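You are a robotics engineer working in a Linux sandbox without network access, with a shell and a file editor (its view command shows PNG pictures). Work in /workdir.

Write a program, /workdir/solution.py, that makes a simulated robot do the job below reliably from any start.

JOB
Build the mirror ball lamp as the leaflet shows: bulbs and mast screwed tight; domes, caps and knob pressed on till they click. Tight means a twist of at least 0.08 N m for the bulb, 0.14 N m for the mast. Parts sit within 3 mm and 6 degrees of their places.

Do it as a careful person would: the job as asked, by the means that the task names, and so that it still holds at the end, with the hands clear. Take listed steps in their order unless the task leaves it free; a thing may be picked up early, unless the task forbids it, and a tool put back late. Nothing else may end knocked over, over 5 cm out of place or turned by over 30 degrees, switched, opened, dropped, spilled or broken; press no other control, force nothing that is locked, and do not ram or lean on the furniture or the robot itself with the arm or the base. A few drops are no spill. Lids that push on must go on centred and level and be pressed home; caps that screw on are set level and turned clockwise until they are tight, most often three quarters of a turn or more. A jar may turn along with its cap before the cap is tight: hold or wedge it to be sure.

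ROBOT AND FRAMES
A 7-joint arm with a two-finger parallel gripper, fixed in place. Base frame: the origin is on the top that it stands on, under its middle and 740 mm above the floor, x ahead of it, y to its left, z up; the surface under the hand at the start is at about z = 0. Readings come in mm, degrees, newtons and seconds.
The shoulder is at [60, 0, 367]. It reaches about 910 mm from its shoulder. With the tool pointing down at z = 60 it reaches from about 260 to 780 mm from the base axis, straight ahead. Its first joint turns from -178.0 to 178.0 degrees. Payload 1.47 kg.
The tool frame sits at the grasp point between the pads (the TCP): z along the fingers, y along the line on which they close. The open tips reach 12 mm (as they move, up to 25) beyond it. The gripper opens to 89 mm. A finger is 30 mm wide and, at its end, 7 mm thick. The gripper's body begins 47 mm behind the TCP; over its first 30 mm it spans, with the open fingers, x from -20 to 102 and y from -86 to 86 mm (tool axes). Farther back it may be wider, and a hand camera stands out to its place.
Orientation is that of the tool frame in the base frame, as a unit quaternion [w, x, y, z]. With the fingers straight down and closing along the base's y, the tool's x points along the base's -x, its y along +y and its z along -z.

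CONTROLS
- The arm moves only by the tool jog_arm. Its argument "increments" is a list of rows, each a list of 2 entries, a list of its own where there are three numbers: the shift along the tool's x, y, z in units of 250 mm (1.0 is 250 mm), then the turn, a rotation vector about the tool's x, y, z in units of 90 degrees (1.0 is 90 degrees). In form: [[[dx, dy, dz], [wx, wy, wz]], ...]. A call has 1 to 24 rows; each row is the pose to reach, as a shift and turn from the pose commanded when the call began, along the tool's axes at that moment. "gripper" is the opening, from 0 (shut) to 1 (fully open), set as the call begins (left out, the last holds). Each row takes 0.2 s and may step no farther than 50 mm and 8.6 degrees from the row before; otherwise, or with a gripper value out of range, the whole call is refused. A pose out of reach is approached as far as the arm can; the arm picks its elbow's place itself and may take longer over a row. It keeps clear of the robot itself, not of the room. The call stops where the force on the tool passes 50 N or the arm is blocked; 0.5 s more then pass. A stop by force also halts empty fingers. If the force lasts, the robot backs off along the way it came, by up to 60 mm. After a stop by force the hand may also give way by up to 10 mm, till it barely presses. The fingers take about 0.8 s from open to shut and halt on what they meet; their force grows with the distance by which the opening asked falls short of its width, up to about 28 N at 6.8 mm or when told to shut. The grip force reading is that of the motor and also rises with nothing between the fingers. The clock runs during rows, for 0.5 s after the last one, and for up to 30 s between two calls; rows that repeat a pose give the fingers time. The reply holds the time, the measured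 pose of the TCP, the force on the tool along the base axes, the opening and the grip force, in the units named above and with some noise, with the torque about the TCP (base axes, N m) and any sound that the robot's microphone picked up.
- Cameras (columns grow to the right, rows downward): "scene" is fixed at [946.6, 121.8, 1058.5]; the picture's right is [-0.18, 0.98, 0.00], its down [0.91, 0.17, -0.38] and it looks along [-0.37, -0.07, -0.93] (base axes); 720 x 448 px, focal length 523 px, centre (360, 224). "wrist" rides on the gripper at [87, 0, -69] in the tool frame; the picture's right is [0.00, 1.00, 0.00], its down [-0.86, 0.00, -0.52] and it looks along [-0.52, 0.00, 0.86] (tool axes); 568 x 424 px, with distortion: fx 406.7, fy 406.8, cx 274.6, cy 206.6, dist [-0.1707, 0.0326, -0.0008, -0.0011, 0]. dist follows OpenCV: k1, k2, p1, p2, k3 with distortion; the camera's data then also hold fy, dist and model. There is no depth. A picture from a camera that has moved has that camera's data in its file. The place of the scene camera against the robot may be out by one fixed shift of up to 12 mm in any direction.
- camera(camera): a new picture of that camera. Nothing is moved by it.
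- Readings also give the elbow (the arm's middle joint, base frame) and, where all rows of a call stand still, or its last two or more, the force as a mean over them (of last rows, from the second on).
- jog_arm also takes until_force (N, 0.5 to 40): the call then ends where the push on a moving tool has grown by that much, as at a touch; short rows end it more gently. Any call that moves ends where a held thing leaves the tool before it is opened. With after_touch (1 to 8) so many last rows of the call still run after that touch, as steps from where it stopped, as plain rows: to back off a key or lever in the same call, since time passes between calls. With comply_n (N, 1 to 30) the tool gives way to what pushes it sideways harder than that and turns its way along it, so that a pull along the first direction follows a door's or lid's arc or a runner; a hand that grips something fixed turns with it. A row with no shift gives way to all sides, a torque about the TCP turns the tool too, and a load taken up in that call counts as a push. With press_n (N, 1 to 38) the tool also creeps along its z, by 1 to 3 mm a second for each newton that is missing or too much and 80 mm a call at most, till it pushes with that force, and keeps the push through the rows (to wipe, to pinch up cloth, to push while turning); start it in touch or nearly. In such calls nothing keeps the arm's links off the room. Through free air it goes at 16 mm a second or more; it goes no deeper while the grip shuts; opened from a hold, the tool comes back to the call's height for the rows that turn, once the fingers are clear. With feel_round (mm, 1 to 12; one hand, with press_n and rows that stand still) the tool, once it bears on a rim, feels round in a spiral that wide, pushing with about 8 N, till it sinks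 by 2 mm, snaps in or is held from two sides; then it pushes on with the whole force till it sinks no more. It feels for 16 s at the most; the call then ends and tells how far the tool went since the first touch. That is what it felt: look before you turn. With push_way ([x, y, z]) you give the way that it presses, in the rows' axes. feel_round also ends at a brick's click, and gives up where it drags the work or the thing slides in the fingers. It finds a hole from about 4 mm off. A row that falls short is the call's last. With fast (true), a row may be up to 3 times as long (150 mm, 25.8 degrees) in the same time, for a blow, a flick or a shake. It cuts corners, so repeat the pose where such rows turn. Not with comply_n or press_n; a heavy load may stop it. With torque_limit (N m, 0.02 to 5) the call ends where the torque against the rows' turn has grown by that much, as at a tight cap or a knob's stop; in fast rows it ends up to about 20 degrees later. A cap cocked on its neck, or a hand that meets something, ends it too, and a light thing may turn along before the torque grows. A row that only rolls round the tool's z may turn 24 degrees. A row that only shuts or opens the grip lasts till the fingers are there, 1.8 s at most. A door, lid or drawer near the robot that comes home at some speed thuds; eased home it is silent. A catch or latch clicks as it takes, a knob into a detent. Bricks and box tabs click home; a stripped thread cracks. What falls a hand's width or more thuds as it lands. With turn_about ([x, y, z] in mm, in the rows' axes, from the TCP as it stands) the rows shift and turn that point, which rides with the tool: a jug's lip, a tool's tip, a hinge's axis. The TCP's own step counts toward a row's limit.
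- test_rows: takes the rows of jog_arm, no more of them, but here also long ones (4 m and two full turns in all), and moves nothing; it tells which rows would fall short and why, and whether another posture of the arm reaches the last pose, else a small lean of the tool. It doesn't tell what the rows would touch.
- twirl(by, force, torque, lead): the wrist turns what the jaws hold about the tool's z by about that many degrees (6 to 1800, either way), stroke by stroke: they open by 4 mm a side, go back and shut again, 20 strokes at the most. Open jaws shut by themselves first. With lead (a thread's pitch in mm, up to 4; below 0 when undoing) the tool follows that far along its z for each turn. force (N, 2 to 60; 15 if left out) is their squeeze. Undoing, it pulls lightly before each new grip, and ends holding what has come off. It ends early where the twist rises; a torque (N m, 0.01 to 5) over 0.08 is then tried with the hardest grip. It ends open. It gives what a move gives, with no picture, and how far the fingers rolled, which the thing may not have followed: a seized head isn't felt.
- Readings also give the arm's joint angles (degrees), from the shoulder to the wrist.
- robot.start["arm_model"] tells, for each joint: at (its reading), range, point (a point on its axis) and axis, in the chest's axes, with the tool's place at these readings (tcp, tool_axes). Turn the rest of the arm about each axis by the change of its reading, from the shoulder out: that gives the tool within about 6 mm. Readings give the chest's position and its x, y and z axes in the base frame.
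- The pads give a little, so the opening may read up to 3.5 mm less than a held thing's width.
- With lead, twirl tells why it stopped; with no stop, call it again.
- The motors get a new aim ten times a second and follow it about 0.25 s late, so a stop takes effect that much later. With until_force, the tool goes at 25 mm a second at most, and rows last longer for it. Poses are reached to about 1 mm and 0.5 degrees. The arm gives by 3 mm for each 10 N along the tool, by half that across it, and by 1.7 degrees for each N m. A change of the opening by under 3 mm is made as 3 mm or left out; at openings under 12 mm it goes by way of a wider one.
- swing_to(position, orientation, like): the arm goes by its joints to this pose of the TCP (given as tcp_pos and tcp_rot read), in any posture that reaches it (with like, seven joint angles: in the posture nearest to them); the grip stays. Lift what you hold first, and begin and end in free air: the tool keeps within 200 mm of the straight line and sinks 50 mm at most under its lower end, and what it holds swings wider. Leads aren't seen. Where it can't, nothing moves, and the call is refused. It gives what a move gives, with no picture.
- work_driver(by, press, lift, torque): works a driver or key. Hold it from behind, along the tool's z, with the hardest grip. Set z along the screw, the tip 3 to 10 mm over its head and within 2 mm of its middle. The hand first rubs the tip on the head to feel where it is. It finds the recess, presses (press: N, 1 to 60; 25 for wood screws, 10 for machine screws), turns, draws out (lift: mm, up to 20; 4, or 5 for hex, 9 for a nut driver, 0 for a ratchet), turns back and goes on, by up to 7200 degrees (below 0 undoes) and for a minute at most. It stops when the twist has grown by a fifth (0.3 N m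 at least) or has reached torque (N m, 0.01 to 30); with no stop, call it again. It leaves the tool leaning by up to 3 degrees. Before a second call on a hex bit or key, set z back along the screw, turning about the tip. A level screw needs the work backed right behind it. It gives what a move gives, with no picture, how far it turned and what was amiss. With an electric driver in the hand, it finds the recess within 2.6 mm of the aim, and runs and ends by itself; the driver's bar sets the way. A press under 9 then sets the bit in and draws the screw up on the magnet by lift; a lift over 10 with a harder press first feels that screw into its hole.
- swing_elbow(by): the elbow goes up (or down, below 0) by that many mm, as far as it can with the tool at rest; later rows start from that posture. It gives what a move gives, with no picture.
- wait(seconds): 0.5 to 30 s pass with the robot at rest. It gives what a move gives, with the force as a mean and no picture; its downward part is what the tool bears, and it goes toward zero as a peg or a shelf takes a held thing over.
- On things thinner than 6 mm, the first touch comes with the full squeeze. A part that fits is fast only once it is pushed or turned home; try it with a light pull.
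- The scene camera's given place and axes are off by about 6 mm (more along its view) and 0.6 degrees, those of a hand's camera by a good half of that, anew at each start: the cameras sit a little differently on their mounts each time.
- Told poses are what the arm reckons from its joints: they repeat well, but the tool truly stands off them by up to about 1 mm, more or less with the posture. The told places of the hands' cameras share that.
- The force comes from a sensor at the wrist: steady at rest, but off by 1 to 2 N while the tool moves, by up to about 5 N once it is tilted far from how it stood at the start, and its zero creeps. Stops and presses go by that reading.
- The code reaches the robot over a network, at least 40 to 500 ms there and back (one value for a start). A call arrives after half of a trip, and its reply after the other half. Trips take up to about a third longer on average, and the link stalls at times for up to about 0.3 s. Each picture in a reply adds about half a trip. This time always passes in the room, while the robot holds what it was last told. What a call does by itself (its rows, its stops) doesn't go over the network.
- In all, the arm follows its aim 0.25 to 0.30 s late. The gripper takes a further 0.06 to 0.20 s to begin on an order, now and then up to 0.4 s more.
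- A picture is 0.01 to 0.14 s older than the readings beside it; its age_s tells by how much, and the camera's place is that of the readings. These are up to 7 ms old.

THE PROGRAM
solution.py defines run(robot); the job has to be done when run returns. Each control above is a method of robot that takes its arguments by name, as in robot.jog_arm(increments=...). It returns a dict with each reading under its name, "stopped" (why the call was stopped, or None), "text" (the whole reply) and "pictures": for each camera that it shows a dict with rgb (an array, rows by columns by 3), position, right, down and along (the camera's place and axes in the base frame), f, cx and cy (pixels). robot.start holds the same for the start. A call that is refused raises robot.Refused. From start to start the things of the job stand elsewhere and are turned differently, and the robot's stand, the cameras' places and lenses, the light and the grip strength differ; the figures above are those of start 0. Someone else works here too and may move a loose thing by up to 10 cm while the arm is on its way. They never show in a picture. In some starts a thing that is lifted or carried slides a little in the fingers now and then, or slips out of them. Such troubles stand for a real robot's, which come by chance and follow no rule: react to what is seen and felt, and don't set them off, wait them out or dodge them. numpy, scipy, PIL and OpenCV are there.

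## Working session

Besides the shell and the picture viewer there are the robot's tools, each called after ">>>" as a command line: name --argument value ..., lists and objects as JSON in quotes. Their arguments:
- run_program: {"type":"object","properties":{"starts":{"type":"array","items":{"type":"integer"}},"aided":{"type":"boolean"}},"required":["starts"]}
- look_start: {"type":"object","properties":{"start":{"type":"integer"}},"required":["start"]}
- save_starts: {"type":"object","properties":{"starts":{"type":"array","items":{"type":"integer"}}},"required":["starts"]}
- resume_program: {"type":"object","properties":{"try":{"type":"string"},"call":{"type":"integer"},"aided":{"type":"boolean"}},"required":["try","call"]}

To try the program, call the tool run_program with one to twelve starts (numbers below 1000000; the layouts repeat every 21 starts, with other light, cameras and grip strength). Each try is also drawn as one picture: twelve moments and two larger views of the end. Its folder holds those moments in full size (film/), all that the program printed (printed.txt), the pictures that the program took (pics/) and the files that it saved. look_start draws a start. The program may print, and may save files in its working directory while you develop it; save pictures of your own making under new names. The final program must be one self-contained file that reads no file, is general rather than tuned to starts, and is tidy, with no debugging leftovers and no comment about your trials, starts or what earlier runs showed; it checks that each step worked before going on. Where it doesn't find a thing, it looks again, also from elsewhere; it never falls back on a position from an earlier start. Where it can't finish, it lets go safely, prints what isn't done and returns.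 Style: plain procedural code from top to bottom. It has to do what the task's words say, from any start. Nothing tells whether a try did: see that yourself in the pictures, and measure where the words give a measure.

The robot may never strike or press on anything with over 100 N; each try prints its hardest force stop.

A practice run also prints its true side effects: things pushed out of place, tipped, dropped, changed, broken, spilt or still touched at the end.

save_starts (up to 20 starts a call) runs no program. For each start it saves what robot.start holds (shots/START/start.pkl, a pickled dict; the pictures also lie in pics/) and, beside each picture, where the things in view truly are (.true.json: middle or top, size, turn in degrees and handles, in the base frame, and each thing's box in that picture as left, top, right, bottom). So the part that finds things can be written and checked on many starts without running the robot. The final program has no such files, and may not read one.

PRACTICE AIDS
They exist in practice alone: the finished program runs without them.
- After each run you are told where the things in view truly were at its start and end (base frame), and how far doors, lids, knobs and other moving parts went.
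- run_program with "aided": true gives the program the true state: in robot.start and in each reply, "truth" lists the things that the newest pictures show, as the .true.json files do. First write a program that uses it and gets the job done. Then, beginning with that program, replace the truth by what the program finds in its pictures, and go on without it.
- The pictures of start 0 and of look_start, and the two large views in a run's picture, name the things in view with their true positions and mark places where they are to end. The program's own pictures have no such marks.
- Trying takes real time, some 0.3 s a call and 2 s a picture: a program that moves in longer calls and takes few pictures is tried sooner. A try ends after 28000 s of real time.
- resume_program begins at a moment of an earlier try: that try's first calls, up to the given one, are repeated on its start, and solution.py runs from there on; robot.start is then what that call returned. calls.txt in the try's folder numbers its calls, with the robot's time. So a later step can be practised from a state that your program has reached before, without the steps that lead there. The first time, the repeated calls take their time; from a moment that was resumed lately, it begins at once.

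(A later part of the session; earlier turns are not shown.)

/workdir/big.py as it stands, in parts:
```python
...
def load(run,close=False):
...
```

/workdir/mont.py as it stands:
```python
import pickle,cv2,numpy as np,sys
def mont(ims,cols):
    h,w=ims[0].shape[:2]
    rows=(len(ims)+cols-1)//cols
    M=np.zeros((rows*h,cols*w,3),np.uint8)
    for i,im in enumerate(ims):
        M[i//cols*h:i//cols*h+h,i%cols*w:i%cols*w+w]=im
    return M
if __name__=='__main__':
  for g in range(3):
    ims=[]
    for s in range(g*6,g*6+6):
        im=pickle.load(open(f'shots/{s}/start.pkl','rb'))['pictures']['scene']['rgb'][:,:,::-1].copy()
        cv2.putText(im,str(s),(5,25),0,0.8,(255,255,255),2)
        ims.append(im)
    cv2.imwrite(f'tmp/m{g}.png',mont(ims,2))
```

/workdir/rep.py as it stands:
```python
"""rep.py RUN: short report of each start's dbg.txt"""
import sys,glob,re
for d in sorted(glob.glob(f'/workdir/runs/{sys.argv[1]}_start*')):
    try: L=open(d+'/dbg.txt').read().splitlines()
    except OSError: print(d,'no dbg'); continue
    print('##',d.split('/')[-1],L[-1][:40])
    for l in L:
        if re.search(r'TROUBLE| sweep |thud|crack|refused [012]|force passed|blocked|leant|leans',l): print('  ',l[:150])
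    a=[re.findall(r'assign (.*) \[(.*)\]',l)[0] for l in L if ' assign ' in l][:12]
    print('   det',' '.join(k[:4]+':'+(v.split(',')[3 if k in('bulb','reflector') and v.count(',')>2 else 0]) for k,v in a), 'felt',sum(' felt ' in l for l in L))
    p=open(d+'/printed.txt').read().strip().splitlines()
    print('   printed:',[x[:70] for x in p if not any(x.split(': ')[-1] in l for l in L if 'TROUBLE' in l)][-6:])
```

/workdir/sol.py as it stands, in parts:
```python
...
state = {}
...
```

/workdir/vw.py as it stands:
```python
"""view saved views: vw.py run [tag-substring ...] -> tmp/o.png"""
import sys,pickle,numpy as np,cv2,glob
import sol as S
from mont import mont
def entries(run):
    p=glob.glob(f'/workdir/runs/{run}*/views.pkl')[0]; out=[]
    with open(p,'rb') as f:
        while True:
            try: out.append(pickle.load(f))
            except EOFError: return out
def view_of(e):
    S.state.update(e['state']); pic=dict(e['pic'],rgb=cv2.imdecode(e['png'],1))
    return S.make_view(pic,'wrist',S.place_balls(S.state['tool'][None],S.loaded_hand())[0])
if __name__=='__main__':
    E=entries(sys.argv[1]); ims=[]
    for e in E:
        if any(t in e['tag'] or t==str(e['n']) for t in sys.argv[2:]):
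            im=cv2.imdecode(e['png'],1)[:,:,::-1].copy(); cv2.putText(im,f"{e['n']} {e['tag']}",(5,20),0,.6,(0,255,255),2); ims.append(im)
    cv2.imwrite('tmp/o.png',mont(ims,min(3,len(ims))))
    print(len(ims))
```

>>> run_program --starts '[78,79,80,81,82,83,88]'

```text
start 78: the program ran to its end; ended at 2337 s after 1194 calls; force stops 0; side effects: mb green on the floor; picture: runs/028_start78/film.png
truly, at the start (base frame, mm): lamp base middle [424.0, 141.0, 33.0], turned 45.0 degrees; reflector middle [303.0, 33.0, 8.0], turned -105.0 degrees; reflector middle [341.0, -209.0, 8.0], turned -171.0 degrees; reflector middle [378.0, -45.0, 8.0], turned -35.0 degrees; reflector middle [386.0, -153.0, 8.0], turned -58.0 degrees; fuse middle [669.0, 189.0, 21.0], turned 47.0 degrees; collar middle [514.0, 465.0, 7.0], turned 45.0 degrees; mirror ball middle [638.0, 524.0, 45.0], turned -137.0 degrees; bulb middle [272.0, 149.0, 13.0], turned -31.0 degrees; red dome middle [192.0, 48.0, 38.0], turned 58.0 degrees; bulb middle [332.0, 252.0, 13.0], turned 93.0 degrees; yellow dome middle [528.0, 313.0, 25.0], turned -149.0 degrees; bulb middle [610.0, 1.0, 13.0], turned 16.0 degrees; green dome middle [239.0, -44.0, 25.0], turned -12.0 degrees; bulb middle [744.0, 148.0, 13.0], turned -45.0 degrees; blue dome middle [215.0, -236.0, 25.0], turned 179.0 degrees
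truly, at the end (base frame, mm): lamp base middle [493.0, 194.0, 33.0], turned 24.0 degrees; reflector middle [579.0, 173.0, 56.0], turned -85.0 degrees; reflector middle [534.0, 273.0, 56.0], turned -15.0 degrees; reflector middle [452.0, 115.0, 56.0], turned -46.0 degrees; collar middle [514.0, 465.0, 7.0], turned 45.0 degrees; mirror ball middle [638.0, 524.0, 45.0], turned -137.0 degrees; bulb middle [452.0, 115.0, 77.0], turned 38.0 degrees; red dome middle [192.0, 48.0, 38.0], turned 58.0 degrees; bulb middle [579.0, 173.0, 77.0], turned 133.0 degrees; yellow dome middle [780.0, 234.0, 25.0], turned -41.0 degrees; bulb middle [534.0, 273.0, 77.0], turned 130.0 degrees; blue dome middle [406.0, 216.0, 78.0], turned 79.0 degrees; fuse cap middle [465.0, 256.0, 62.0], turned 68.0 degrees; speed knob middle [521.0, 132.0, 53.0], turned 79.0 degrees; mast middle [493.0, 194.0, 128.0], turned -55.0 degrees; tip cap middle [433.0, 330.0, 9.0], turned 149.0 degrees
fuse cap: the fingers did not close on the fuse cap
bulb: the bulb is not where it was
bulb: the bulb is not where it was
bulb: the fingers did not close on the bulb
blue dome: the blue dome does not go on
green dome: the arm was stopped on its way: the held thing left the tool; the commanded pose is now the measured one
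green dome: the green dome slipped out of the fingers
green dome: the green dome is not to be seen
green dome: the green dome is not to be seen
green dome: the green dome is not to be seen
green dome: the green dome is not where it was
green dome: the green dome is not to be seen
green dome: the green dome is not to be seen
green dome: the green dome is not to be seen
green dome: the green dome is not to be seen
green dome: the green dome is not to be seen
green dome: the green dome is not to be seen
green dome: the green dome is not to be seen
green dome: the green dome is not to be seen
Not done: green dome, yellow dome, red dome, collar, ball, top cap

start 79: the program ran to its end; ended at 1309 s after 622 calls; force stops 0; side effects: none; picture: runs/028_start79/film.png
truly, at the start (base frame, mm): lamp base middle [451.0, 225.0, 33.0], turned -49.0 degrees; reflector middle [401.0, -6.0, 8.0], turned 134.0 degrees; reflector middle [274.0, -150.0, 8.0], turned 61.0 degrees; reflector middle [328.0, 16.0, 8.0], turned 28.0 degrees; reflector middle [385.0, -120.0, 8.0], turned 74.0 degrees; fuse middle [673.0, 203.0, 21.0], turned 42.0 degrees; collar middle [477.0, 441.0, 7.0], turned 133.0 degrees; mirror ball middle [772.0, 321.0, 45.0], turned -22.0 degrees; bulb middle [541.0, 32.0, 13.0], turned -42.0 degrees; red dome middle [238.0, 155.0, 25.0], turned 32.0 degrees; bulb middle [326.0, -87.0, 13.0], turned -110.0 degrees; yellow dome middle [532.0, 586.0, 25.0], turned -64.0 degrees; bulb middle [458.0, -51.0, 13.0], turned -59.0 degrees; green dome middle [232.0, -5.0, 38.0], turned 41.0 degrees; bulb middle [641.0, 357.0, 13.0], turned -176.0 degrees; blue dome middle [273.0, 75.0, 38.0], turned 66.0 degrees
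truly, at the end (base frame, mm): lamp base middle [451.0, 224.0, 33.0], turned -49.0 degrees; mirror ball middle [450.0, 223.0, 150.0], turned -26.0 degrees; red dome middle [363.0, 241.0, 78.0], turned -107.0 degrees; yellow dome middle [455.0, 135.0, 78.0], turned -5.0 degrees; green dome middle [538.0, 207.0, 78.0], turned 112.0 degrees; blue dome middle [446.0, 313.0, 78.0], turned 139.0 degrees; fuse cap middle [502.0, 268.0, 62.0], turned 68.0 degrees; speed knob middle [399.0, 179.0, 53.0], turned -115.0 degrees; tip cap middle [451.0, 224.0, 205.0], turned -8.0 degrees; bulb rack middle [586.0, 124.0, 9.0], turned 42.0 degrees; leaflet middle [232.0, 463.0, 133.0], turned 39.0 degrees
The lamp is built.

start 80: the program ran to its end; ended at 1470 s after 711 calls; force stops 0; side effects: none; picture: runs/028_start80/film.png
truly, at the start (base frame, mm): lamp base middle [389.0, 106.0, 33.0], turned 45.0 degrees; reflector middle [231.0, -45.0, 8.0], turned 63.0 degrees; reflector middle [225.0, -233.0, 8.0], turned -173.0 degrees; reflector middle [310.0, -311.0, 8.0], turned -151.0 degrees; reflector middle [299.0, -183.0, 8.0], turned 65.0 degrees; fuse middle [586.0, 73.0, 21.0], turned 45.0 degrees; collar middle [584.0, 373.0, 7.0], turned -1.0 degrees; mirror ball middle [763.0, 281.0, 45.0], turned 112.0 degrees; bulb middle [314.0, -73.0, 13.0], turned 20.0 degrees; red dome middle [275.0, 209.0, 25.0], turned 167.0 degrees; bulb middle [395.0, -191.0, 13.0], turned 52.0 degrees; yellow dome middle [434.0, 307.0, 25.0], turned 165.0 degrees; bulb middle [483.0, -143.0, 13.0], turned -133.0 degrees; green dome middle [146.0, -157.0, 25.0], turned 176.0 degrees; bulb middle [511.0, 241.0, 13.0], turned -20.0 degrees; blue dome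 middle [212.0, 40.0, 25.0], turned -137.0 degrees
truly, at the end (base frame, mm): lamp base middle [388.0, 106.0, 33.0], turned 45.0 degrees; mirror ball middle [388.0, 106.0, 150.0], turned 22.0 degrees; red dome middle [377.0, 18.0, 78.0], turned -59.0 degrees; yellow dome middle [476.0, 117.0, 78.0], turned -46.0 degrees; green dome middle [398.0, 195.0, 78.0], turned 86.0 degrees; blue dome middle [299.0, 96.0, 78.0], turned 88.0 degrees; fuse cap middle [339.0, 154.0, 62.0], turned -98.0 degrees; speed knob middle [436.0, 59.0, 53.0], turned 165.0 degrees; tip cap middle [388.0, 106.0, 205.0], turned -33.0 degrees; bulb rack middle [504.0, -11.0, 9.0], turned 45.0 degrees
green dome: the green dome lies otherwise than it seemed
The lamp is built.

start 81: the program ran to its end; ended at 1896 s after 869 calls; force stops 0; side effects: none; picture: runs/028_start81/film.png
truly, at the start (base frame, mm): lamp base middle [495.0, 212.0, 33.0], turned 45.0 degrees; reflector middle [368.0, -207.0, 8.0], turned -158.0 degrees; reflector middle [338.0, 78.0, 8.0], turned 39.0 degrees; reflector middle [359.0, -121.0, 8.0], turned 42.0 degrees; collar middle [679.0, 313.0, 7.0], turned 104.0 degrees; mirror ball middle [682.0, 433.0, 45.0], turned -26.0 degrees; bulb middle [380.0, 308.0, 13.0], turned -124.0 degrees; red dome middle [277.0, 133.0, 38.0], turned 17.0 degrees; bulb middle [764.0, 290.0, 13.0], turned -49.0 degrees; yellow dome middle [619.0, 524.0, 25.0], turned -97.0 degrees; bulb middle [634.0, 41.0, 13.0], turned 124.0 degrees; green dome middle [464.0, -71.0, 25.0], turned 146.0 degrees; bulb middle [459.0, 33.0, 13.0], turned 130.0 degrees; blue dome middle [389.0, 13.0, 38.0], turned 32.0 degrees; fuse cap middle [558.0, 378.0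, 14.0], turned 72.0 degrees; speed knob middle [815.0, 223.0, 10.0], turned -109.0 degrees
truly, at the end (base frame, mm): lamp base middle [493.0, 212.0, 33.0], turned 45.0 degrees; mirror ball middle [493.0, 212.0, 150.0], turned -26.0 degrees; red dome middle [483.0, 124.0, 78.0], turned -72.0 degrees; yellow dome middle [581.0, 223.0, 78.0], turned 94.0 degrees; green dome middle [503.0, 300.0, 78.0], turned 90.0 degrees; blue dome middle [405.0, 201.0, 78.0], turned 108.0 degrees; fuse cap middle [445.0, 260.0, 62.0], turned 102.0 degrees; speed knob middle [541.0, 164.0, 53.0], turned -126.0 degrees; tip cap middle [493.0, 212.0, 205.0], turned -5.0 degrees; leaflet middle [258.0, 404.0, 133.0], turned 48.0 degrees; bulb rack middle [617.0, 87.0, 9.0], turned 45.0 degrees
bulb: there is no way to set the bulb down
bulb: the bulb is not seen in its place
bulb: the bulb is not where it was
yellow dome: the yellow dome is not where it was
The lamp is built.

start 82: the program ran to its end; ended at 1493 s after 620 calls; force stops 0; side effects: none; picture: runs/028_start82/film.png
truly, at the start (base frame, mm): lamp base middle [419.0, 219.0, 33.0], turned 47.0 degrees; reflector middle [492.0, -79.0, 8.0], turned 19.0 degrees; reflector middle [267.0, -48.0, 8.0], turned 58.0 degrees; reflector middle [332.0, 86.0, 8.0], turned 118.0 degrees; reflector middle [330.0, -80.0, 8.0], turned -99.0 degrees; fuse middle [629.0, 170.0, 21.0], turned 45.0 degrees; collar middle [388.0, 392.0, 7.0], turned -161.0 degrees; mirror ball middle [530.0, 563.0, 45.0], turned 21.0 degrees; bulb middle [391.0, 34.0, 13.0], turned 145.0 degrees; red dome middle [230.0, 179.0, 25.0], turned 142.0 degrees; bulb middle [282.0, 48.0, 13.0], turned -41.0 degrees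; yellow dome middle [604.0, 445.0, 25.0], turned -150.0 degrees; bulb middle [715.0, 246.0, 13.0], turned -161.0 degrees; green dome middle [207.0, 10.0, 25.0], turned 25.0 degrees; bulb middle [636.0, 236.0, 13.0], turned -48.0 degrees; blue dome middle [291.0, -160.0, 25.0], turned 34.0 degrees
truly, at the end (base frame, mm): lamp base middle [419.0, 219.0, 33.0], turned 46.0 degrees; reflector middle [507.0, 232.0, 56.0], turned 79.0 degrees; reflector middle [411.0, 130.0, 56.0], turned 90.0 degrees; reflector middle [428.0, 308.0, 56.0], turned 138.0 degrees; collar middle [388.0, 392.0, 7.0], turned -161.0 degrees; mirror ball middle [530.0, 563.0, 45.0], turned 21.0 degrees; bulb middle [411.0, 130.0, 77.0], turned 138.0 degrees; red dome middle [230.0, 179.0, 25.0], turned 142.0 degrees; bulb middle [428.0, 307.0, 77.0], turned 155.0 degrees; yellow dome middle [604.0, 445.0, 25.0], turned -150.0 degrees; bulb middle [507.0, 231.0, 77.0], turned 166.0 degrees; green dome middle [137.0, -56.0, 25.0], turned -175.0 degrees; blue dome middle [331.0, 206.0, 78.0], turned 106.0 degrees; fuse cap middle [370.0, 266.0, 62.0], turned 99.0 degrees; speed knob middle [468.0, 172.0, 53.0], turned -61.0 degrees; mast middle [419.0, 219.0, 128.0], turned -50.0 degrees
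bulb: the bulb is not where it was
green dome: the green dome is not where it was
green dome: the green dome slipped out of the fingers
green dome: there is no way to take the green dome
green dome: there is no way to take the green dome
green dome: there is no way to take the green dome
green dome: there is no way to take the green dome
green dome: there is no way to take the green dome
green dome: the green dome is not where it was
green dome: there is no way to take the green dome
green dome: there is no way to take the green dome
green dome: there is no way to take the green dome
green dome: there is no way to take the green dome
green dome: there is no way to take the green dome
green dome: there is no way to take the green dome
Not done: green dome, yellow dome, red dome, collar, ball, top cap

start 83: the program ran to its end; ended at 1389 s after 676 calls; force stops 0; side effects: none; picture: runs/028_start83/film.png
truly, at the start (base frame, mm): lamp base middle [500.0, -150.0, 33.0], turned 0.0 degrees; reflector middle [551.0, -397.0, 8.0], turned -153.0 degrees; reflector middle [96.0, -174.0, 8.0], turned 178.0 degrees; reflector middle [491.0, -8.0, 8.0], turned 144.0 degrees; reflector middle [206.0, -196.0, 8.0], turned 176.0 degrees; fuse middle [615.0, -325.0, 21.0], turned 0.0 degrees; collar middle [719.0, -342.0, 7.0], turned -38.0 degrees; mirror ball middle [708.0, -148.0, 45.0], turned 95.0 degrees; bulb middle [353.0, -372.0, 13.0], turned -80.0 degrees; red dome middle [322.0, -29.0, 38.0], turned 5.0 degrees; bulb middle [424.0, -396.0, 13.0], turned -50.0 degrees; yellow dome middle [870.0, -146.0, 25.0], turned 86.0 degrees; bulb middle [711.0, -244.0, 13.0], turned 39.0 degrees; green dome middle [255.0, -304.0, 25.0],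 turned -24.0 degrees; bulb middle [561.0, -1.0, 13.0], turned -103.0 degrees; blue dome middle [296.0, -131.0, 25.0], turned 66.0 degrees
truly, at the end (base frame, mm): lamp base middle [499.0, -151.0, 33.0], turned 0.0 degrees; mirror ball middle [499.0, -151.0, 150.0], turned 141.0 degrees; red dome middle [429.0, -206.0, 78.0], turned -71.0 degrees; yellow dome middle [569.0, -206.0, 78.0], turned -37.0 degrees; green dome middle [569.0, -96.0, 78.0], turned 144.0 degrees; blue dome middle [429.0, -96.0, 78.0], turned 36.0 degrees; fuse cap middle [499.0, -83.0, 62.0], turned -62.0 degrees; speed knob middle [499.0, -219.0, 53.0], turned 153.0 degrees; mast middle [499.0, -151.0, 128.0], turned -92.0 degrees; tip cap middle [499.0, -151.0, 205.0], turned 179.0 degrees; bulb rack middle [498.0, -325.0, 9.0], turned 0.0 degrees
The lamp is built.

start 88: the program ran to its end; ended at 1651 s after 681 calls; force stops 0; side effects: none; picture: runs/028_start88/film.png
truly, at the start (base frame, mm): lamp base middle [456.0, 80.0, 33.0], turned 150.0 degrees; reflector middle [409.0, -203.0, 8.0], turned 40.0 degrees; reflector middle [337.0, -268.0, 8.0], turned 39.0 degrees; reflector middle [392.0, -300.0, 8.0], turned -29.0 degrees; reflector middle [236.0, -355.0, 8.0], turned -155.0 degrees; fuse middle [665.0, -7.0, 21.0], turned 45.0 degrees; collar middle [752.0, 60.0, 7.0], turned 141.0 degrees; mirror ball middle [620.0, 191.0, 45.0], turned -130.0 degrees; bulb middle [265.0, -133.0, 13.0], turned 41.0 degrees; red dome middle [260.0, 22.0, 25.0], turned -146.0 degrees; bulb middle [723.0, -27.0, 13.0], turned -52.0 degrees; yellow dome middle [739.0, 304.0, 25.0], turned -104.0 degrees; bulb middle [669.0, 113.0, 13.0], turned 35.0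 degrees; green dome middle [210.0, -64.0, 38.0], turned 43.0 degrees; bulb middle [590.0, -189.0, 11.0], turned -45.0 degrees; blue dome middle [356.0, -71.0, 38.0], turned 21.0 degrees
truly, at the end (base frame, mm): lamp base middle [456.0, 80.0, 33.0], turned 150.0 degrees; mirror ball middle [456.0, 80.0, 150.0], turned -100.0 degrees; red dome middle [544.0, 92.0, 78.0], turned 97.0 degrees; yellow dome middle [423.0, 163.0, 78.0], turned 74.0 degrees; green dome middle [367.0, 68.0, 78.0], turned 178.0 degrees; blue dome middle [488.0, -3.0, 78.0], turned 21.0 degrees; fuse cap middle [421.0, 21.0, 62.0], turned 124.0 degrees; speed knob middle [490.0, 139.0, 53.0], turned -149.0 degrees; mast middle [456.0, 80.0, 128.0], turned 69.0 degrees; tip cap middle [456.0, 80.0, 205.0], turned 162.0 degrees; leaflet middle [268.0, 282.0, 133.0], turned 47.0 degrees
The lamp is built.
```

```bash
cd /workdir; python3 rep.py 028 | grep -v "not to be seen\|no way to take the green"; grep -n -A45 "before 12" runs/028_start78/dbg.txt | cut -c1-220
```

```text
## 028_start78 1192|2333 checkpoint end
   104|176 TROUBLE the fingers did not close on the fuse cap
   318|650 TROUBLE the bulb is not where it was
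   343|711 TROUBLE the bulb is not where it was
   401|882 TROUBLE the fingers did not close on the bulb
   611|1358 TROUBLE the blue dome does not go on
   686|1473 TROUBLE the arm was stopped on its way: the held thing left the tool; the commanded pose is now the measured one
   687|1477    . z 111.6 F [-0.3,0.8,0.8] T [-0.01,-0.13,0.17] w 0.0 {'heard': 'thud,thud,thud'}
   687|1477 TROUBLE the green dome slipped out of the fingers
   802|1668 TROUBLE the green dome is not where it was
   det blue:0.58 gree:0.46 yell:0.63 red :0.64 ball:0.57 fuse:0.85 coll:0.82 top :0.94 mast:0.63 bulb:0.79 refl:0.81 knob:0.84 felt 9
   printed: ['Not done: green dome, yellow dome, red dome, collar, ball, top cap']
## 028_start79 620|1308 checkpoint end
   det blue:0.53 gree:0.59 yell:0.56 red :0.76 ball:0.67 fuse:0.86 coll:0.95 top :0.94 mast:0.65 bulb:0.76 refl:0.77 knob:0.9 felt 0
   printed: ['The lamp is built.']
## 028_start80 709|1467 checkpoint end
   517|1180 TROUBLE the green dome lies otherwise than it seemed
   det blue:0.6 gree:0.71 yell:0.69 red :0.7 ball:0.67 fuse:0.84 coll:0.91 top :0.93 mast:0.6 bulb:0.86 refl:0.79 knob:0.88 felt 3
   printed: ['The lamp is built.']
## 028_start81 867|1892 checkpoint end
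   242|455 TROUBLE there is no way to set the bulb down
   352|754 TROUBLE the bulb is not seen in its place
   439|1037 TROUBLE the bulb is not where it was
   660|1552 TROUBLE the yellow dome is not where it was
   det blue:0.49 gree:0.71 yell:0.69 red :0.79 ball:0.66 fuse:0.68 coll:0.87 top :0.96 mast:0.32 bulb:0.83 refl:0.81 knob:0.82 felt 4
   printed: ['The lamp is built.']
## 028_start82 618|1476 checkpoint end
   276|472 TROUBLE the bulb is not where it was
   529|1197 TROUBLE the green dome is not where it was
   546|1244 TROUBLE the green dome slipped out of the fingers
   582|1364 TROUBLE the green dome is not where it was
   det blue:0.55 gree:0.63 yell:0.55 red :0.7 ball:0.7 fuse:0.8 coll:0.71 top :0.94 mast:0.63 bulb:0.85 refl:0.81 knob:0.86 felt 4
   printed: ['Not done: green dome, yellow dome, red dome, collar, ball, top cap']
## 028_start83 674|1387 checkpoint end
   det blue:0.64 gree:0.57 yell:0.53 red :0.85 ball:0.71 fuse:0.82 coll:0.95 top :0.94 mast:0.51 bulb:0.79 refl:0.8 knob:0.82 felt 1
   printed: ['The lamp is built.']
## 028_start88 679|1648 checkpoint end
   det blue:0.48 gree:0.53 yell:0.58 red :0.62 ball:0.67 fuse:0.91 coll:0.91 top :0.92 mast:0.62 bulb:0.76 refl:0.8 knob:0.82 felt 5
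   printed: ['The lamp is built.']
284:512|1180 checkpoint before 12 blue dome
285-515|1184 refit blue dome [-0.2,-1.6,0.0] turn 3.6 score 0.6 of 0.58 err -
286-515|1184 ===== blue dome c8.7/sl60/tilt33/o18 319.5
287-519|1194 refit blue dome [0.0,-0.34,-0.17] turn 0.61 score 0.71 of 0.58 err -
288-526|1203 grip blue dome 50.0 expected 50.0 F [-0.6,0.4,0.0]
289-527|1205 carry 3.8
290-531|1213 lamp [0.36,0.27,0.18] edges 0.98 share 0.08 1
291-531|1213 held blue dome foot [0.8,-2.2,0.3] turn 1.5 [0.8,0.92,0.77,0.74,0.74,0.83,0.67,0.11] err -
292-537|1224    . z 95.7 F [1.2,1.8,2.3] T [0.11,-0.16,0.15] w 49.6 {'stopped': 'row 19: touch'}
293-537|1224 down [-69.1,55.0,47.8] [1.4,0.6,1.6]
294-538|1225    . z 95.7 F [1.4,2.0,1.6] T [0.11,-0.16,0.13] w 49.6 {'stopped': 'row 2: touch'}
295-538|1225 down [-69.3,55.0,47.8] [1.6,0.8,0.9]
296-543|1230 pull 3.3 [2.5,1.5,-1.2] fast False
297-546|1249    . z 94.9 F [-4.0,-4.9,10.4] T [-0.32,0.06,0.1] w 49.6 {'the tool went since the first touch': [0.5,1.3,-0.4]}
298-552|1255 felt [-68.8,54.8,47.8] [-0.7,-2.7,1.3]
299-553|1256    . z 95.5 F [-1.2,-0.3,3.8] T [-0.08,-0.05,0.11] w 49.6 {'stopped': 'row 2: touch'}
300-553|1256 down [-68.8,54.7,47.7] [-1.0,-1.5,3.1]
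301-554|1257    . z 95.7 F [-1.4,-1.1,0.9] T [-0.09,0.01,0.11] w 49.6 {'stopped': 'row 2: touch'}
302-564|1267 pull 3.5 [0.0,-0.3,-0.2] fast False
303-564|1267 carry 3.5
304-567|1269 lamp [-0.4,-0.04,-0.02] edges 0.97 share 0.1 1
305-567|1269 held blue dome foot [-0.1,0.18,-0.01] turn 0.16 [1.0,0.9,0.9,0.9,0.8,0.8,0.6,0.3] err -
306-573|1279    . z 95.5 F [-0.2,1.2,3.3] T [0.04,-0.09,0.13] w 49.6 {'stopped': 'row 19: touch'}
307-573|1279 down [-69.5,54.7,47.7] [-0.1,0.2,2.6]
308-574|1280    . z 95.5 F [0.5,1.2,2.8] T [0.04,-0.06,0.07] w 49.6 {'stopped': 'row 3: touch'}
309-574|1280 down [-69.5,54.7,47.7] [0.6,0.2,2.1]
310-578|1284 pull 3.3 [1.4,1.0,0.5] fast False
311-579|1302    . z 94.8 F [-1.6,0.0,9.0] T [-0.21,-0.07,0.14] w 49.6 {'the tool went since the first touch': [1.1,0.8,-0.3]}
312-581|1304 felt [-69.0,55.0,47.6] [1.5,-1.5,1.4]
313-582|1305    . z 95.3 F [-0.5,0.4,2.6] T [0.03,-0.08,0.11] w 49.6 {'stopped': 'row 2: touch'}
314-582|1305 down [-69.0,55.0,47.6] [-0.4,-0.6,1.9]
315-583|1310 carry 3.5
316-585|1311 lamp [0.02,0.15,-0.07] edges 0.91 share 0.1 1
317-585|1311 held blue dome foot [0.16,-0.14,0.01] turn 0.2 [1.0,0.9,0.9,0.9,0.8,0.8,0.6,0.1] err -
318-588|1318    . z 95.6 F [0.1,0.7,3.4] T [0.06,-0.13,0.15] w 49.6 {'stopped': 'row 19: touch'}
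319-588|1318 down [-69.5,55.0,47.9] [0.3,-0.2,2.4]
320-589|1319    . z 95.6 F [0.5,0.8,2.9] T [0.05,-0.09,0.09] w 49.6 {'stopped': 'row 2: touch'}
321-589|1319 down [-69.6,54.9,47.9] [0.7,-0.1,1.9]
322-594|1324 pull 3.6 [0.4,0.0,0.1] fast False
323-595|1342    . z 94.6 F [0.8,-4.8,9.0] T [-0.31,-0.25,0.21] w 49.6 {'the tool went since the first touch': [1.4,1.3,-0.6]}
324-601|1348 felt [-69.4,54.6,48.1] [0.6,-2.3,1.3]
325-602|1349    . z 95.5 F [-0.1,-0.3,4.5] T [-0.03,-0.14,0.13] w 49.6 {'stopped': 'row 3: touch'}
326-602|1349 down [-69.4,54.6,48.0] [0.1,-1.2,3.5]
327-603|1350    . z 98.0 F [-0.8,-1.3,1.6] T [0.0,-0.09,0.17] w 49.6 {'stopped': 'row 3: touch'}
328-611|1358 pull 3.5 [-0.1,0.0,0.2] fast False
329-611|1358 TROUBLE the blue dome does not go on
```

View /workdir/runs/028_start78/film.png

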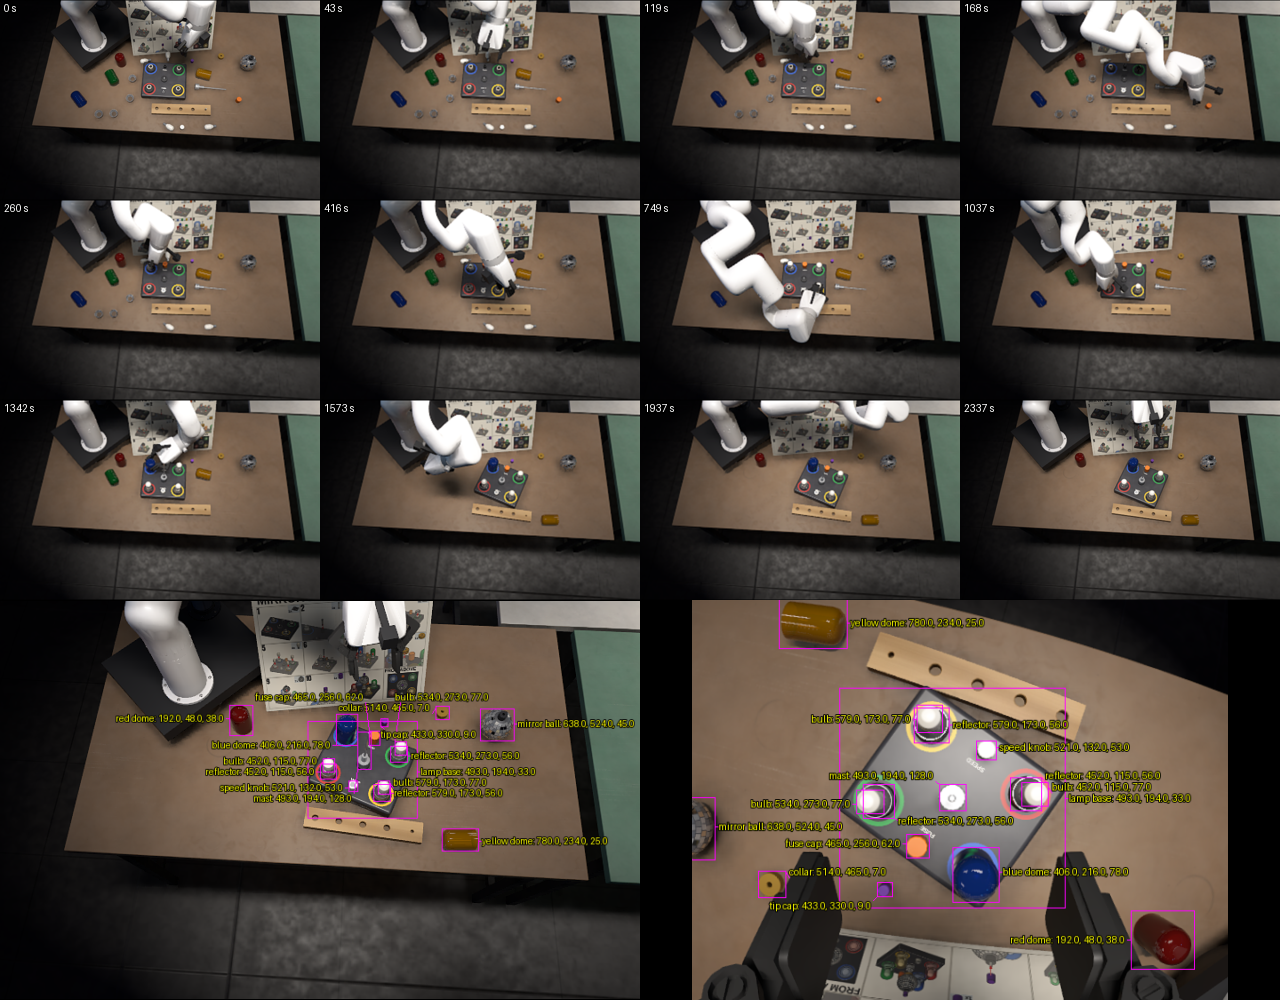

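```bash
cd /workdir && sed -n 329,385p runs/028_start78/dbg.txt | cut -c1-220; sed -n '670,690p' runs/028_start78/calls.txt | cut -c1-250
```

```text
611|1358 TROUBLE the blue dome does not go on
611|1358 checkpoint trouble
611|1358 carry 1.6
614|1364 held blue dome foot [-0.26,0.04,0.95] turn 0.33 [1.0,0.9,0.9,0.1,0.9,0.9,0.5,0.6] err -
617|1369    . z 56.8 F [-0.8,0.7,0.5] T [-0.1,-0.08,-0.02] w 50.0 {'stopped': 'row 4: touch'}
617|1369 put blue dome [-0.2,0.2,22.1] [-0.3,0.2,0.5]
623|1376 assign blue dome [0.53]
625|1379 refit blue dome [0.32,0.73,0.0] turn 1.1 score 0.57 of 0.53 err -
625|1379 ===== blue dome c5.7/sl60/tilt30/o18 411.9
629|1387 refit blue dome [0.99,0.3,-0.06] turn 2.0 score 0.48 of 0.53 err -
633|1395 grip blue dome 50.4 expected 50.0 F [-0.5,0.8,0.5]
634|1396 carry 3.8
638|1404 lamp [0.16,-0.6,0.0] edges 0.18 share 0.09 3
641|1407 lamp [-0.4,3.2,0.3] edges 0.05 share 0.61 3
641|1407 big lamp [494.1,194.2] 0.54 0.61
643|1412 lamp [69.6,55.7,0.3] edges 0.99 share 0.57 1
643|1412 carry 3.6
646|1417 lamp [-0.5,-0.96,-0.51] edges 0.92 share 0.12 1
646|1417 held blue dome foot [0.3,3.7,-2.8] turn 1.9 [0.86,0.89,0.91,0.85,0.75,0.85,0.47,0.76] err -
652|1427    . z 90.3 F [-0.1,1.5,2.9] T [0.18,-0.07,0.12] w 50.0 {'stopped': 'row 20: touch'}
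652|1427 down [-70.2,55.5,40.5] [0.5,0.6,1.7]
653|1429 press 15 [-69.8,55.5,40.2] [-3.1,0.8,14.2]
662|1438 pull 3.6 [0.0,0.0,0.2] fast False
663|1440    . z 89.0 F [-6.7,0.0,21.5] T [0.08,0.02,0.07] w 50.0 {'heard': 'snap'}
663|1440 press 24 [-70.0,55.6,39.2] [-6.1,-0.9,20.3]
670|1447 pull 0.0 [1.4,0.7,-4.0] fast True
674|1451 lamp [0.13,0.19,-0.11] edges 0.93 share 0.32 1
674|1451 seated blue dome [0.07,-0.37,-0.71] [0.92,0.66,1.0] err -
674|1451 checkpoint before 13 green dome
677|1455 refit green dome [1.1,-0.1,0.0] turn 2.3 score 0.64 of 0.46 err -
677|1455 ===== green dome c5.8/sl50/tilt40/o18 244.5
680|1462 refit green dome [-0.35,-0.82,-0.18] turn 2.5 score 0.79 of 0.46 err -
684|1470 grip green dome 50.4 expected 50.0 F [-0.2,0.9,1.4]
685|1471 carry 2.7
686|1473    . z 178.6 F [2.1,6.4,4.2] T [-0.58,0.01,0.19] w 12.4 {'stopped': 'the held thing left the tool'}
686|1473 TROUBLE the arm was stopped on its way: the held thing left the tool; the commanded pose is now the measured one
686|1473 checkpoint trouble
686|1473 carry 2.3
687|1477    . z 111.6 F [-0.3,0.8,0.8] T [-0.01,-0.13,0.17] w 0.0 {'heard': 'thud,thud,thud'}
687|1477 TROUBLE the green dome slipped out of the fingers
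687|1477 checkpoint trouble
691|1482 assign green dome []
693|1484 lamp [0.4,1.1,0.2] edges 0.98 share 0.43 1
699|1495 assign green dome []
722|1530 assign green dome []
722|1530 TROUBLE the green dome is not to be seen
722|1530 checkpoint trouble
724|1532 lamp [0.25,-0.56,0.02] edges 0.97 share 0.37 1
729|1543 assign green dome []
754|1576 assign green dome []
754|1576 TROUBLE the green dome is not to be seen
754|1576 checkpoint trouble
756|1579 lamp [-0.16,0.19,0.19] edges 0.98 share 0.45 1
762|1590 assign green dome []
790|1644 assign green dome []
790|1644 TROUBLE the green dome is not to be seen
790|1644 checkpoint trouble
670 1449.5 s jog_arm
671 1451.2 s jog_arm
672 1451.3 s camera
673 1453.2 s swing_to
674 1455.3 s swing_to
675 1455.4 s camera
676 1458.2 s jog_arm
677 1462.0 s swing_to
678 1462.1 s camera
679 1465.0 s jog_arm
680 1467.0 s jog_arm
681 1468.1 s wait
682 1469.8 s jog_arm
683 1471.4 s jog_arm
684 1473.3 s swing_to
685 1476.7 s swing_to
686 1478.2 s swing_to
687 1478.3 s camera
688 1481.8 s swing_to
689 1481.9 s camera
690 1483.5 s swing_to
```

```bash
cd /workdir && for f in $(grep -l "slipped" runs/*/dbg.txt); do echo "## $f"; grep -B8 -A3 "slipped" $f | grep -v "checkpoint\|refit\|lamp \[" | cut -c1-170; done
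```

```text
## runs/022_start21/dbg.txt
226|371 down [-69.9,55.3,61.3] [0.5,-0.2,0.8]
227|388    . z 104.3 F [6.9,1.8,0.7] T [-0.11,0.32,-0.09] w 25.5 {'the tool went since the first touch': [-0.2,-2.1,-0.6]}
232|393 felt [-72.3,54.2,60.8] [1.0,0.0,0.7]
233|394    . z 104.2 F [1.2,-0.4,-0.2] T [-0.07,0.19,-0.16] w 25.5 {'stopped': 'row 3: touch'}
233|394 down [-72.4,54.2,60.8] [0.5,-0.1,0.9]
234|397 carry 3.6
237|400    . z 368.6 F [0.8,0.2,-1.4] T [-0.13,0.16,-0.04] w 0.0 {'stopped': 'the held thing left the tool','heard': 'thud,thud,thud,thud'}
237|400 TROUBLE the bulb slipped out of the fingers
237|400 ===== bulb c5.3/sl60/tilt30/o18
238|407    . z 368.0 F [0.9,0.0,-1.1] T [-0.08,0.16,-0.06] w 43.5 {'heard': 'thud'}
## runs/022_start34/dbg.txt
229|364 down [-69.5,55.6,60.3] [-0.2,-0.2,1.2]
230|371    . z 104.3 F [-0.5,-1.3,0.8] T [0.11,-0.03,0.11] w 25.7 {'stopped': 'row 8: it sank and bears again,or is held from two sides','the tool went since the first to
230|371 felt [-69.4,55.5,60.2] [0.3,-0.4,0.7]
231|372    . z 104.3 F [-0.7,-1.1,1.0] T [0.09,-0.02,0.07] w 25.7 {'stopped': 'row 3: touch'}
231|372 down [-69.4,55.3,60.2] [0.1,-0.2,0.9]
232|374 carry 3.8
235|377    . z 376.7 F [-0.8,-0.4,-0.5] T [0.05,-0.09,0.05] w 0.0 {'stopped': 'the held thing left the tool','heard': 'thud,thud,thud'}
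235|377 TROUBLE the bulb slipped out of the fingers
235|377 ===== bulb NONE
235|377 rearrange c7.8/sl90/tilt10/o14 (8,0,14,56.5,0.0)
## runs/026_start71/dbg.txt
409|1050 ===== green dome c4.0/sl-30/tilt30/o18 250.6
418|1074 grip green dome 50.5 expected 50.0 F [1.0,0.3,0.4]
419|1076    . z 112.6 F [0.9,0.2,-0.1] T [-0.05,0.1,0.05] w 33.5 {'stopped': 'row 5: the held thing left the tool'}
419|1076 TROUBLE a move was stopped: stopped in row 5: the held thing left the tool; the commanded pose is now the measured one
419|1076 carry 1.1
420|1077    . z 112.6 F [0.8,0.2,-0.1] T [-0.04,0.09,0.05] w 0.0 {'stopped': 'the held thing left the tool'}
420|1077 TROUBLE the green dome slipped out of the fingers
424|1084 assign green dome [0.45]
424|1084 ===== green dome c4.0/sl-30/tilt30/o18 250.4
--
578|1340 down [-0.3,0.6,146.5] [-0.1,-0.5,-0.1]
581|1343 seated collar [0.09,0.0,0.1] [0.98,1.0,0.47] err -
581|1343 ===== ball c4.4/sl30/tilt30/o18 878.5
590|1360 grip ball 20.1 expected 20.0 F [0.2,-0.2,-0.7]
591|1361    . z 158.9 F [-0.3,-0.2,-0.8] T [0.04,-0.12,-0.01] w 0.0 {'stopped': 'row 5: the held thing left the tool'}
591|1361 TROUBLE the ball slipped out of the fingers
595|1366 assign ball [0.64]
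595|1366 ===== ball c4.5/sl30/tilt30/o18 879.8
## runs/027_start84/dbg.txt
462|1062 ===== blue dome c6.7/sl-30/tilt60/o18 311.1
470|1079 grip blue dome 50.4 expected 50.0 F [-0.6,0.2,0.8]
471|1080    . z 91.1 F [-0.3,0.4,0.6] T [0.03,0.0,0.13] w 26.8 {'stopped': 'row 4: the held thing left the tool'}
471|1080 TROUBLE a move was stopped: stopped in row 4: the held thing left the tool; the commanded pose is now the measured one
471|1080 carry 1.4
472|1083 TROUBLE the blue dome slipped out of the fingers
476|1088 assign blue dome []
## runs/028_start78/dbg.txt
684|1470 grip green dome 50.4 expected 50.0 F [-0.2,0.9,1.4]
685|1471 carry 2.7
686|1473    . z 178.6 F [2.1,6.4,4.2] T [-0.58,0.01,0.19] w 12.4 {'stopped': 'the held thing left the tool'}
686|1473 TROUBLE the arm was stopped on its way: the held thing left the tool; the commanded pose is now the measured one
686|1473 carry 2.3
687|1477    . z 111.6 F [-0.3,0.8,0.8] T [-0.01,-0.13,0.17] w 0.0 {'heard': 'thud,thud,thud'}
687|1477 TROUBLE the green dome slipped out of the fingers
691|1482 assign green dome []
## runs/028_start82/dbg.txt
534|1203 assign green dome [0.69]
536|1206 ===== green dome NONE 169.4
536|1206 rearrange c10.5/sl-30/tilt60/o14 (-30,0,14,np.float64(50.0),0.1376423689265125)
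545|1242 grip green dome 52.8 expected 50.0 F [1.7,2.9,-0.1]
546|1244    . z 91.8 F [1.6,2.8,-0.7] T [-0.26,0.2,0.25] w 0.0 {'stopped': 'row 5: the held thing left the tool'}
546|1244 TROUBLE the green dome slipped out of the fingers
550|1248 assign green dome [0.54]
```

```bash
cd /workdir && cat > tmp/t.py <<'EOF'
from vw import *
np.set_printoptions(suppress=True,precision=1,linewidth=160)
for n in (674,686,687):
    _,st=pickle.load(open(f'runs/028_start78/ckpt_{n}.pkl','rb')); S.state.update(st)
    print(n,S.state['joints'],S.state['tool'][:3,3],S.state['tool'][:3,2]*100,S.state['width'], [q for q in st['shunned']])
    if S.state['held']: print(S.state['in_hand'][:3,3],S.state['in_hand'][:3,2]*100)
for e in entries('028_start78'):
    if e['n'] in (680,): print(e['joints'],e['tool'][:3,3])
EOF
PYTHONPATH=. python3 tmp/t.py; python3 vw.py 028_start78 531 567 614 646 680 689; ls runs/028_start78 runs/028_start78/film | head -60
```

```text
6
runs/028_start78:
calls.txt
ckpt_1000.pkl
ckpt_104.pkl
ckpt_1048.pkl
ckpt_1096.pkl
ckpt_1144.pkl
ckpt_1192.pkl
ckpt_133.pkl
ckpt_157.pkl
ckpt_181.pkl
ckpt_226.pkl
ckpt_252.pkl
ckpt_285.pkl
ckpt_314.pkl
ckpt_318.pkl
ckpt_33.pkl
ckpt_343.pkl
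ckpt_390.pkl
ckpt_401.pkl
ckpt_457.pkl
ckpt_512.pkl
ckpt_61.pkl
ckpt_611.pkl
ckpt_674.pkl
ckpt_686.pkl
ckpt_687.pkl
ckpt_722.pkl
ckpt_754.pkl
ckpt_790.pkl
ckpt_802.pkl
ckpt_856.pkl
ckpt_904.pkl
ckpt_94.pkl
ckpt_952.pkl
dbg.txt
film
film.png
pics
printed.txt
solution.py
views.pkl

runs/028_start78/film:
00_0s.png
01_43s.png
02_119s.png
03_168s.png
04_260s.png
05_416s.png
06_749s.png
07_1037s.png
08_1342s.png
09_1573s.png
10_1937s.png
11_2337s.pngTraceback (most recent call last):
  File "/workdir/tmp/t.py", line 1, in <module>
    from vw import *
  File "/workdir/vw.py", line 2, in <module>
    import sys,pickle,numpy as np,cv2,glob
ModuleNotFoundError: No module named 'cv2'
```

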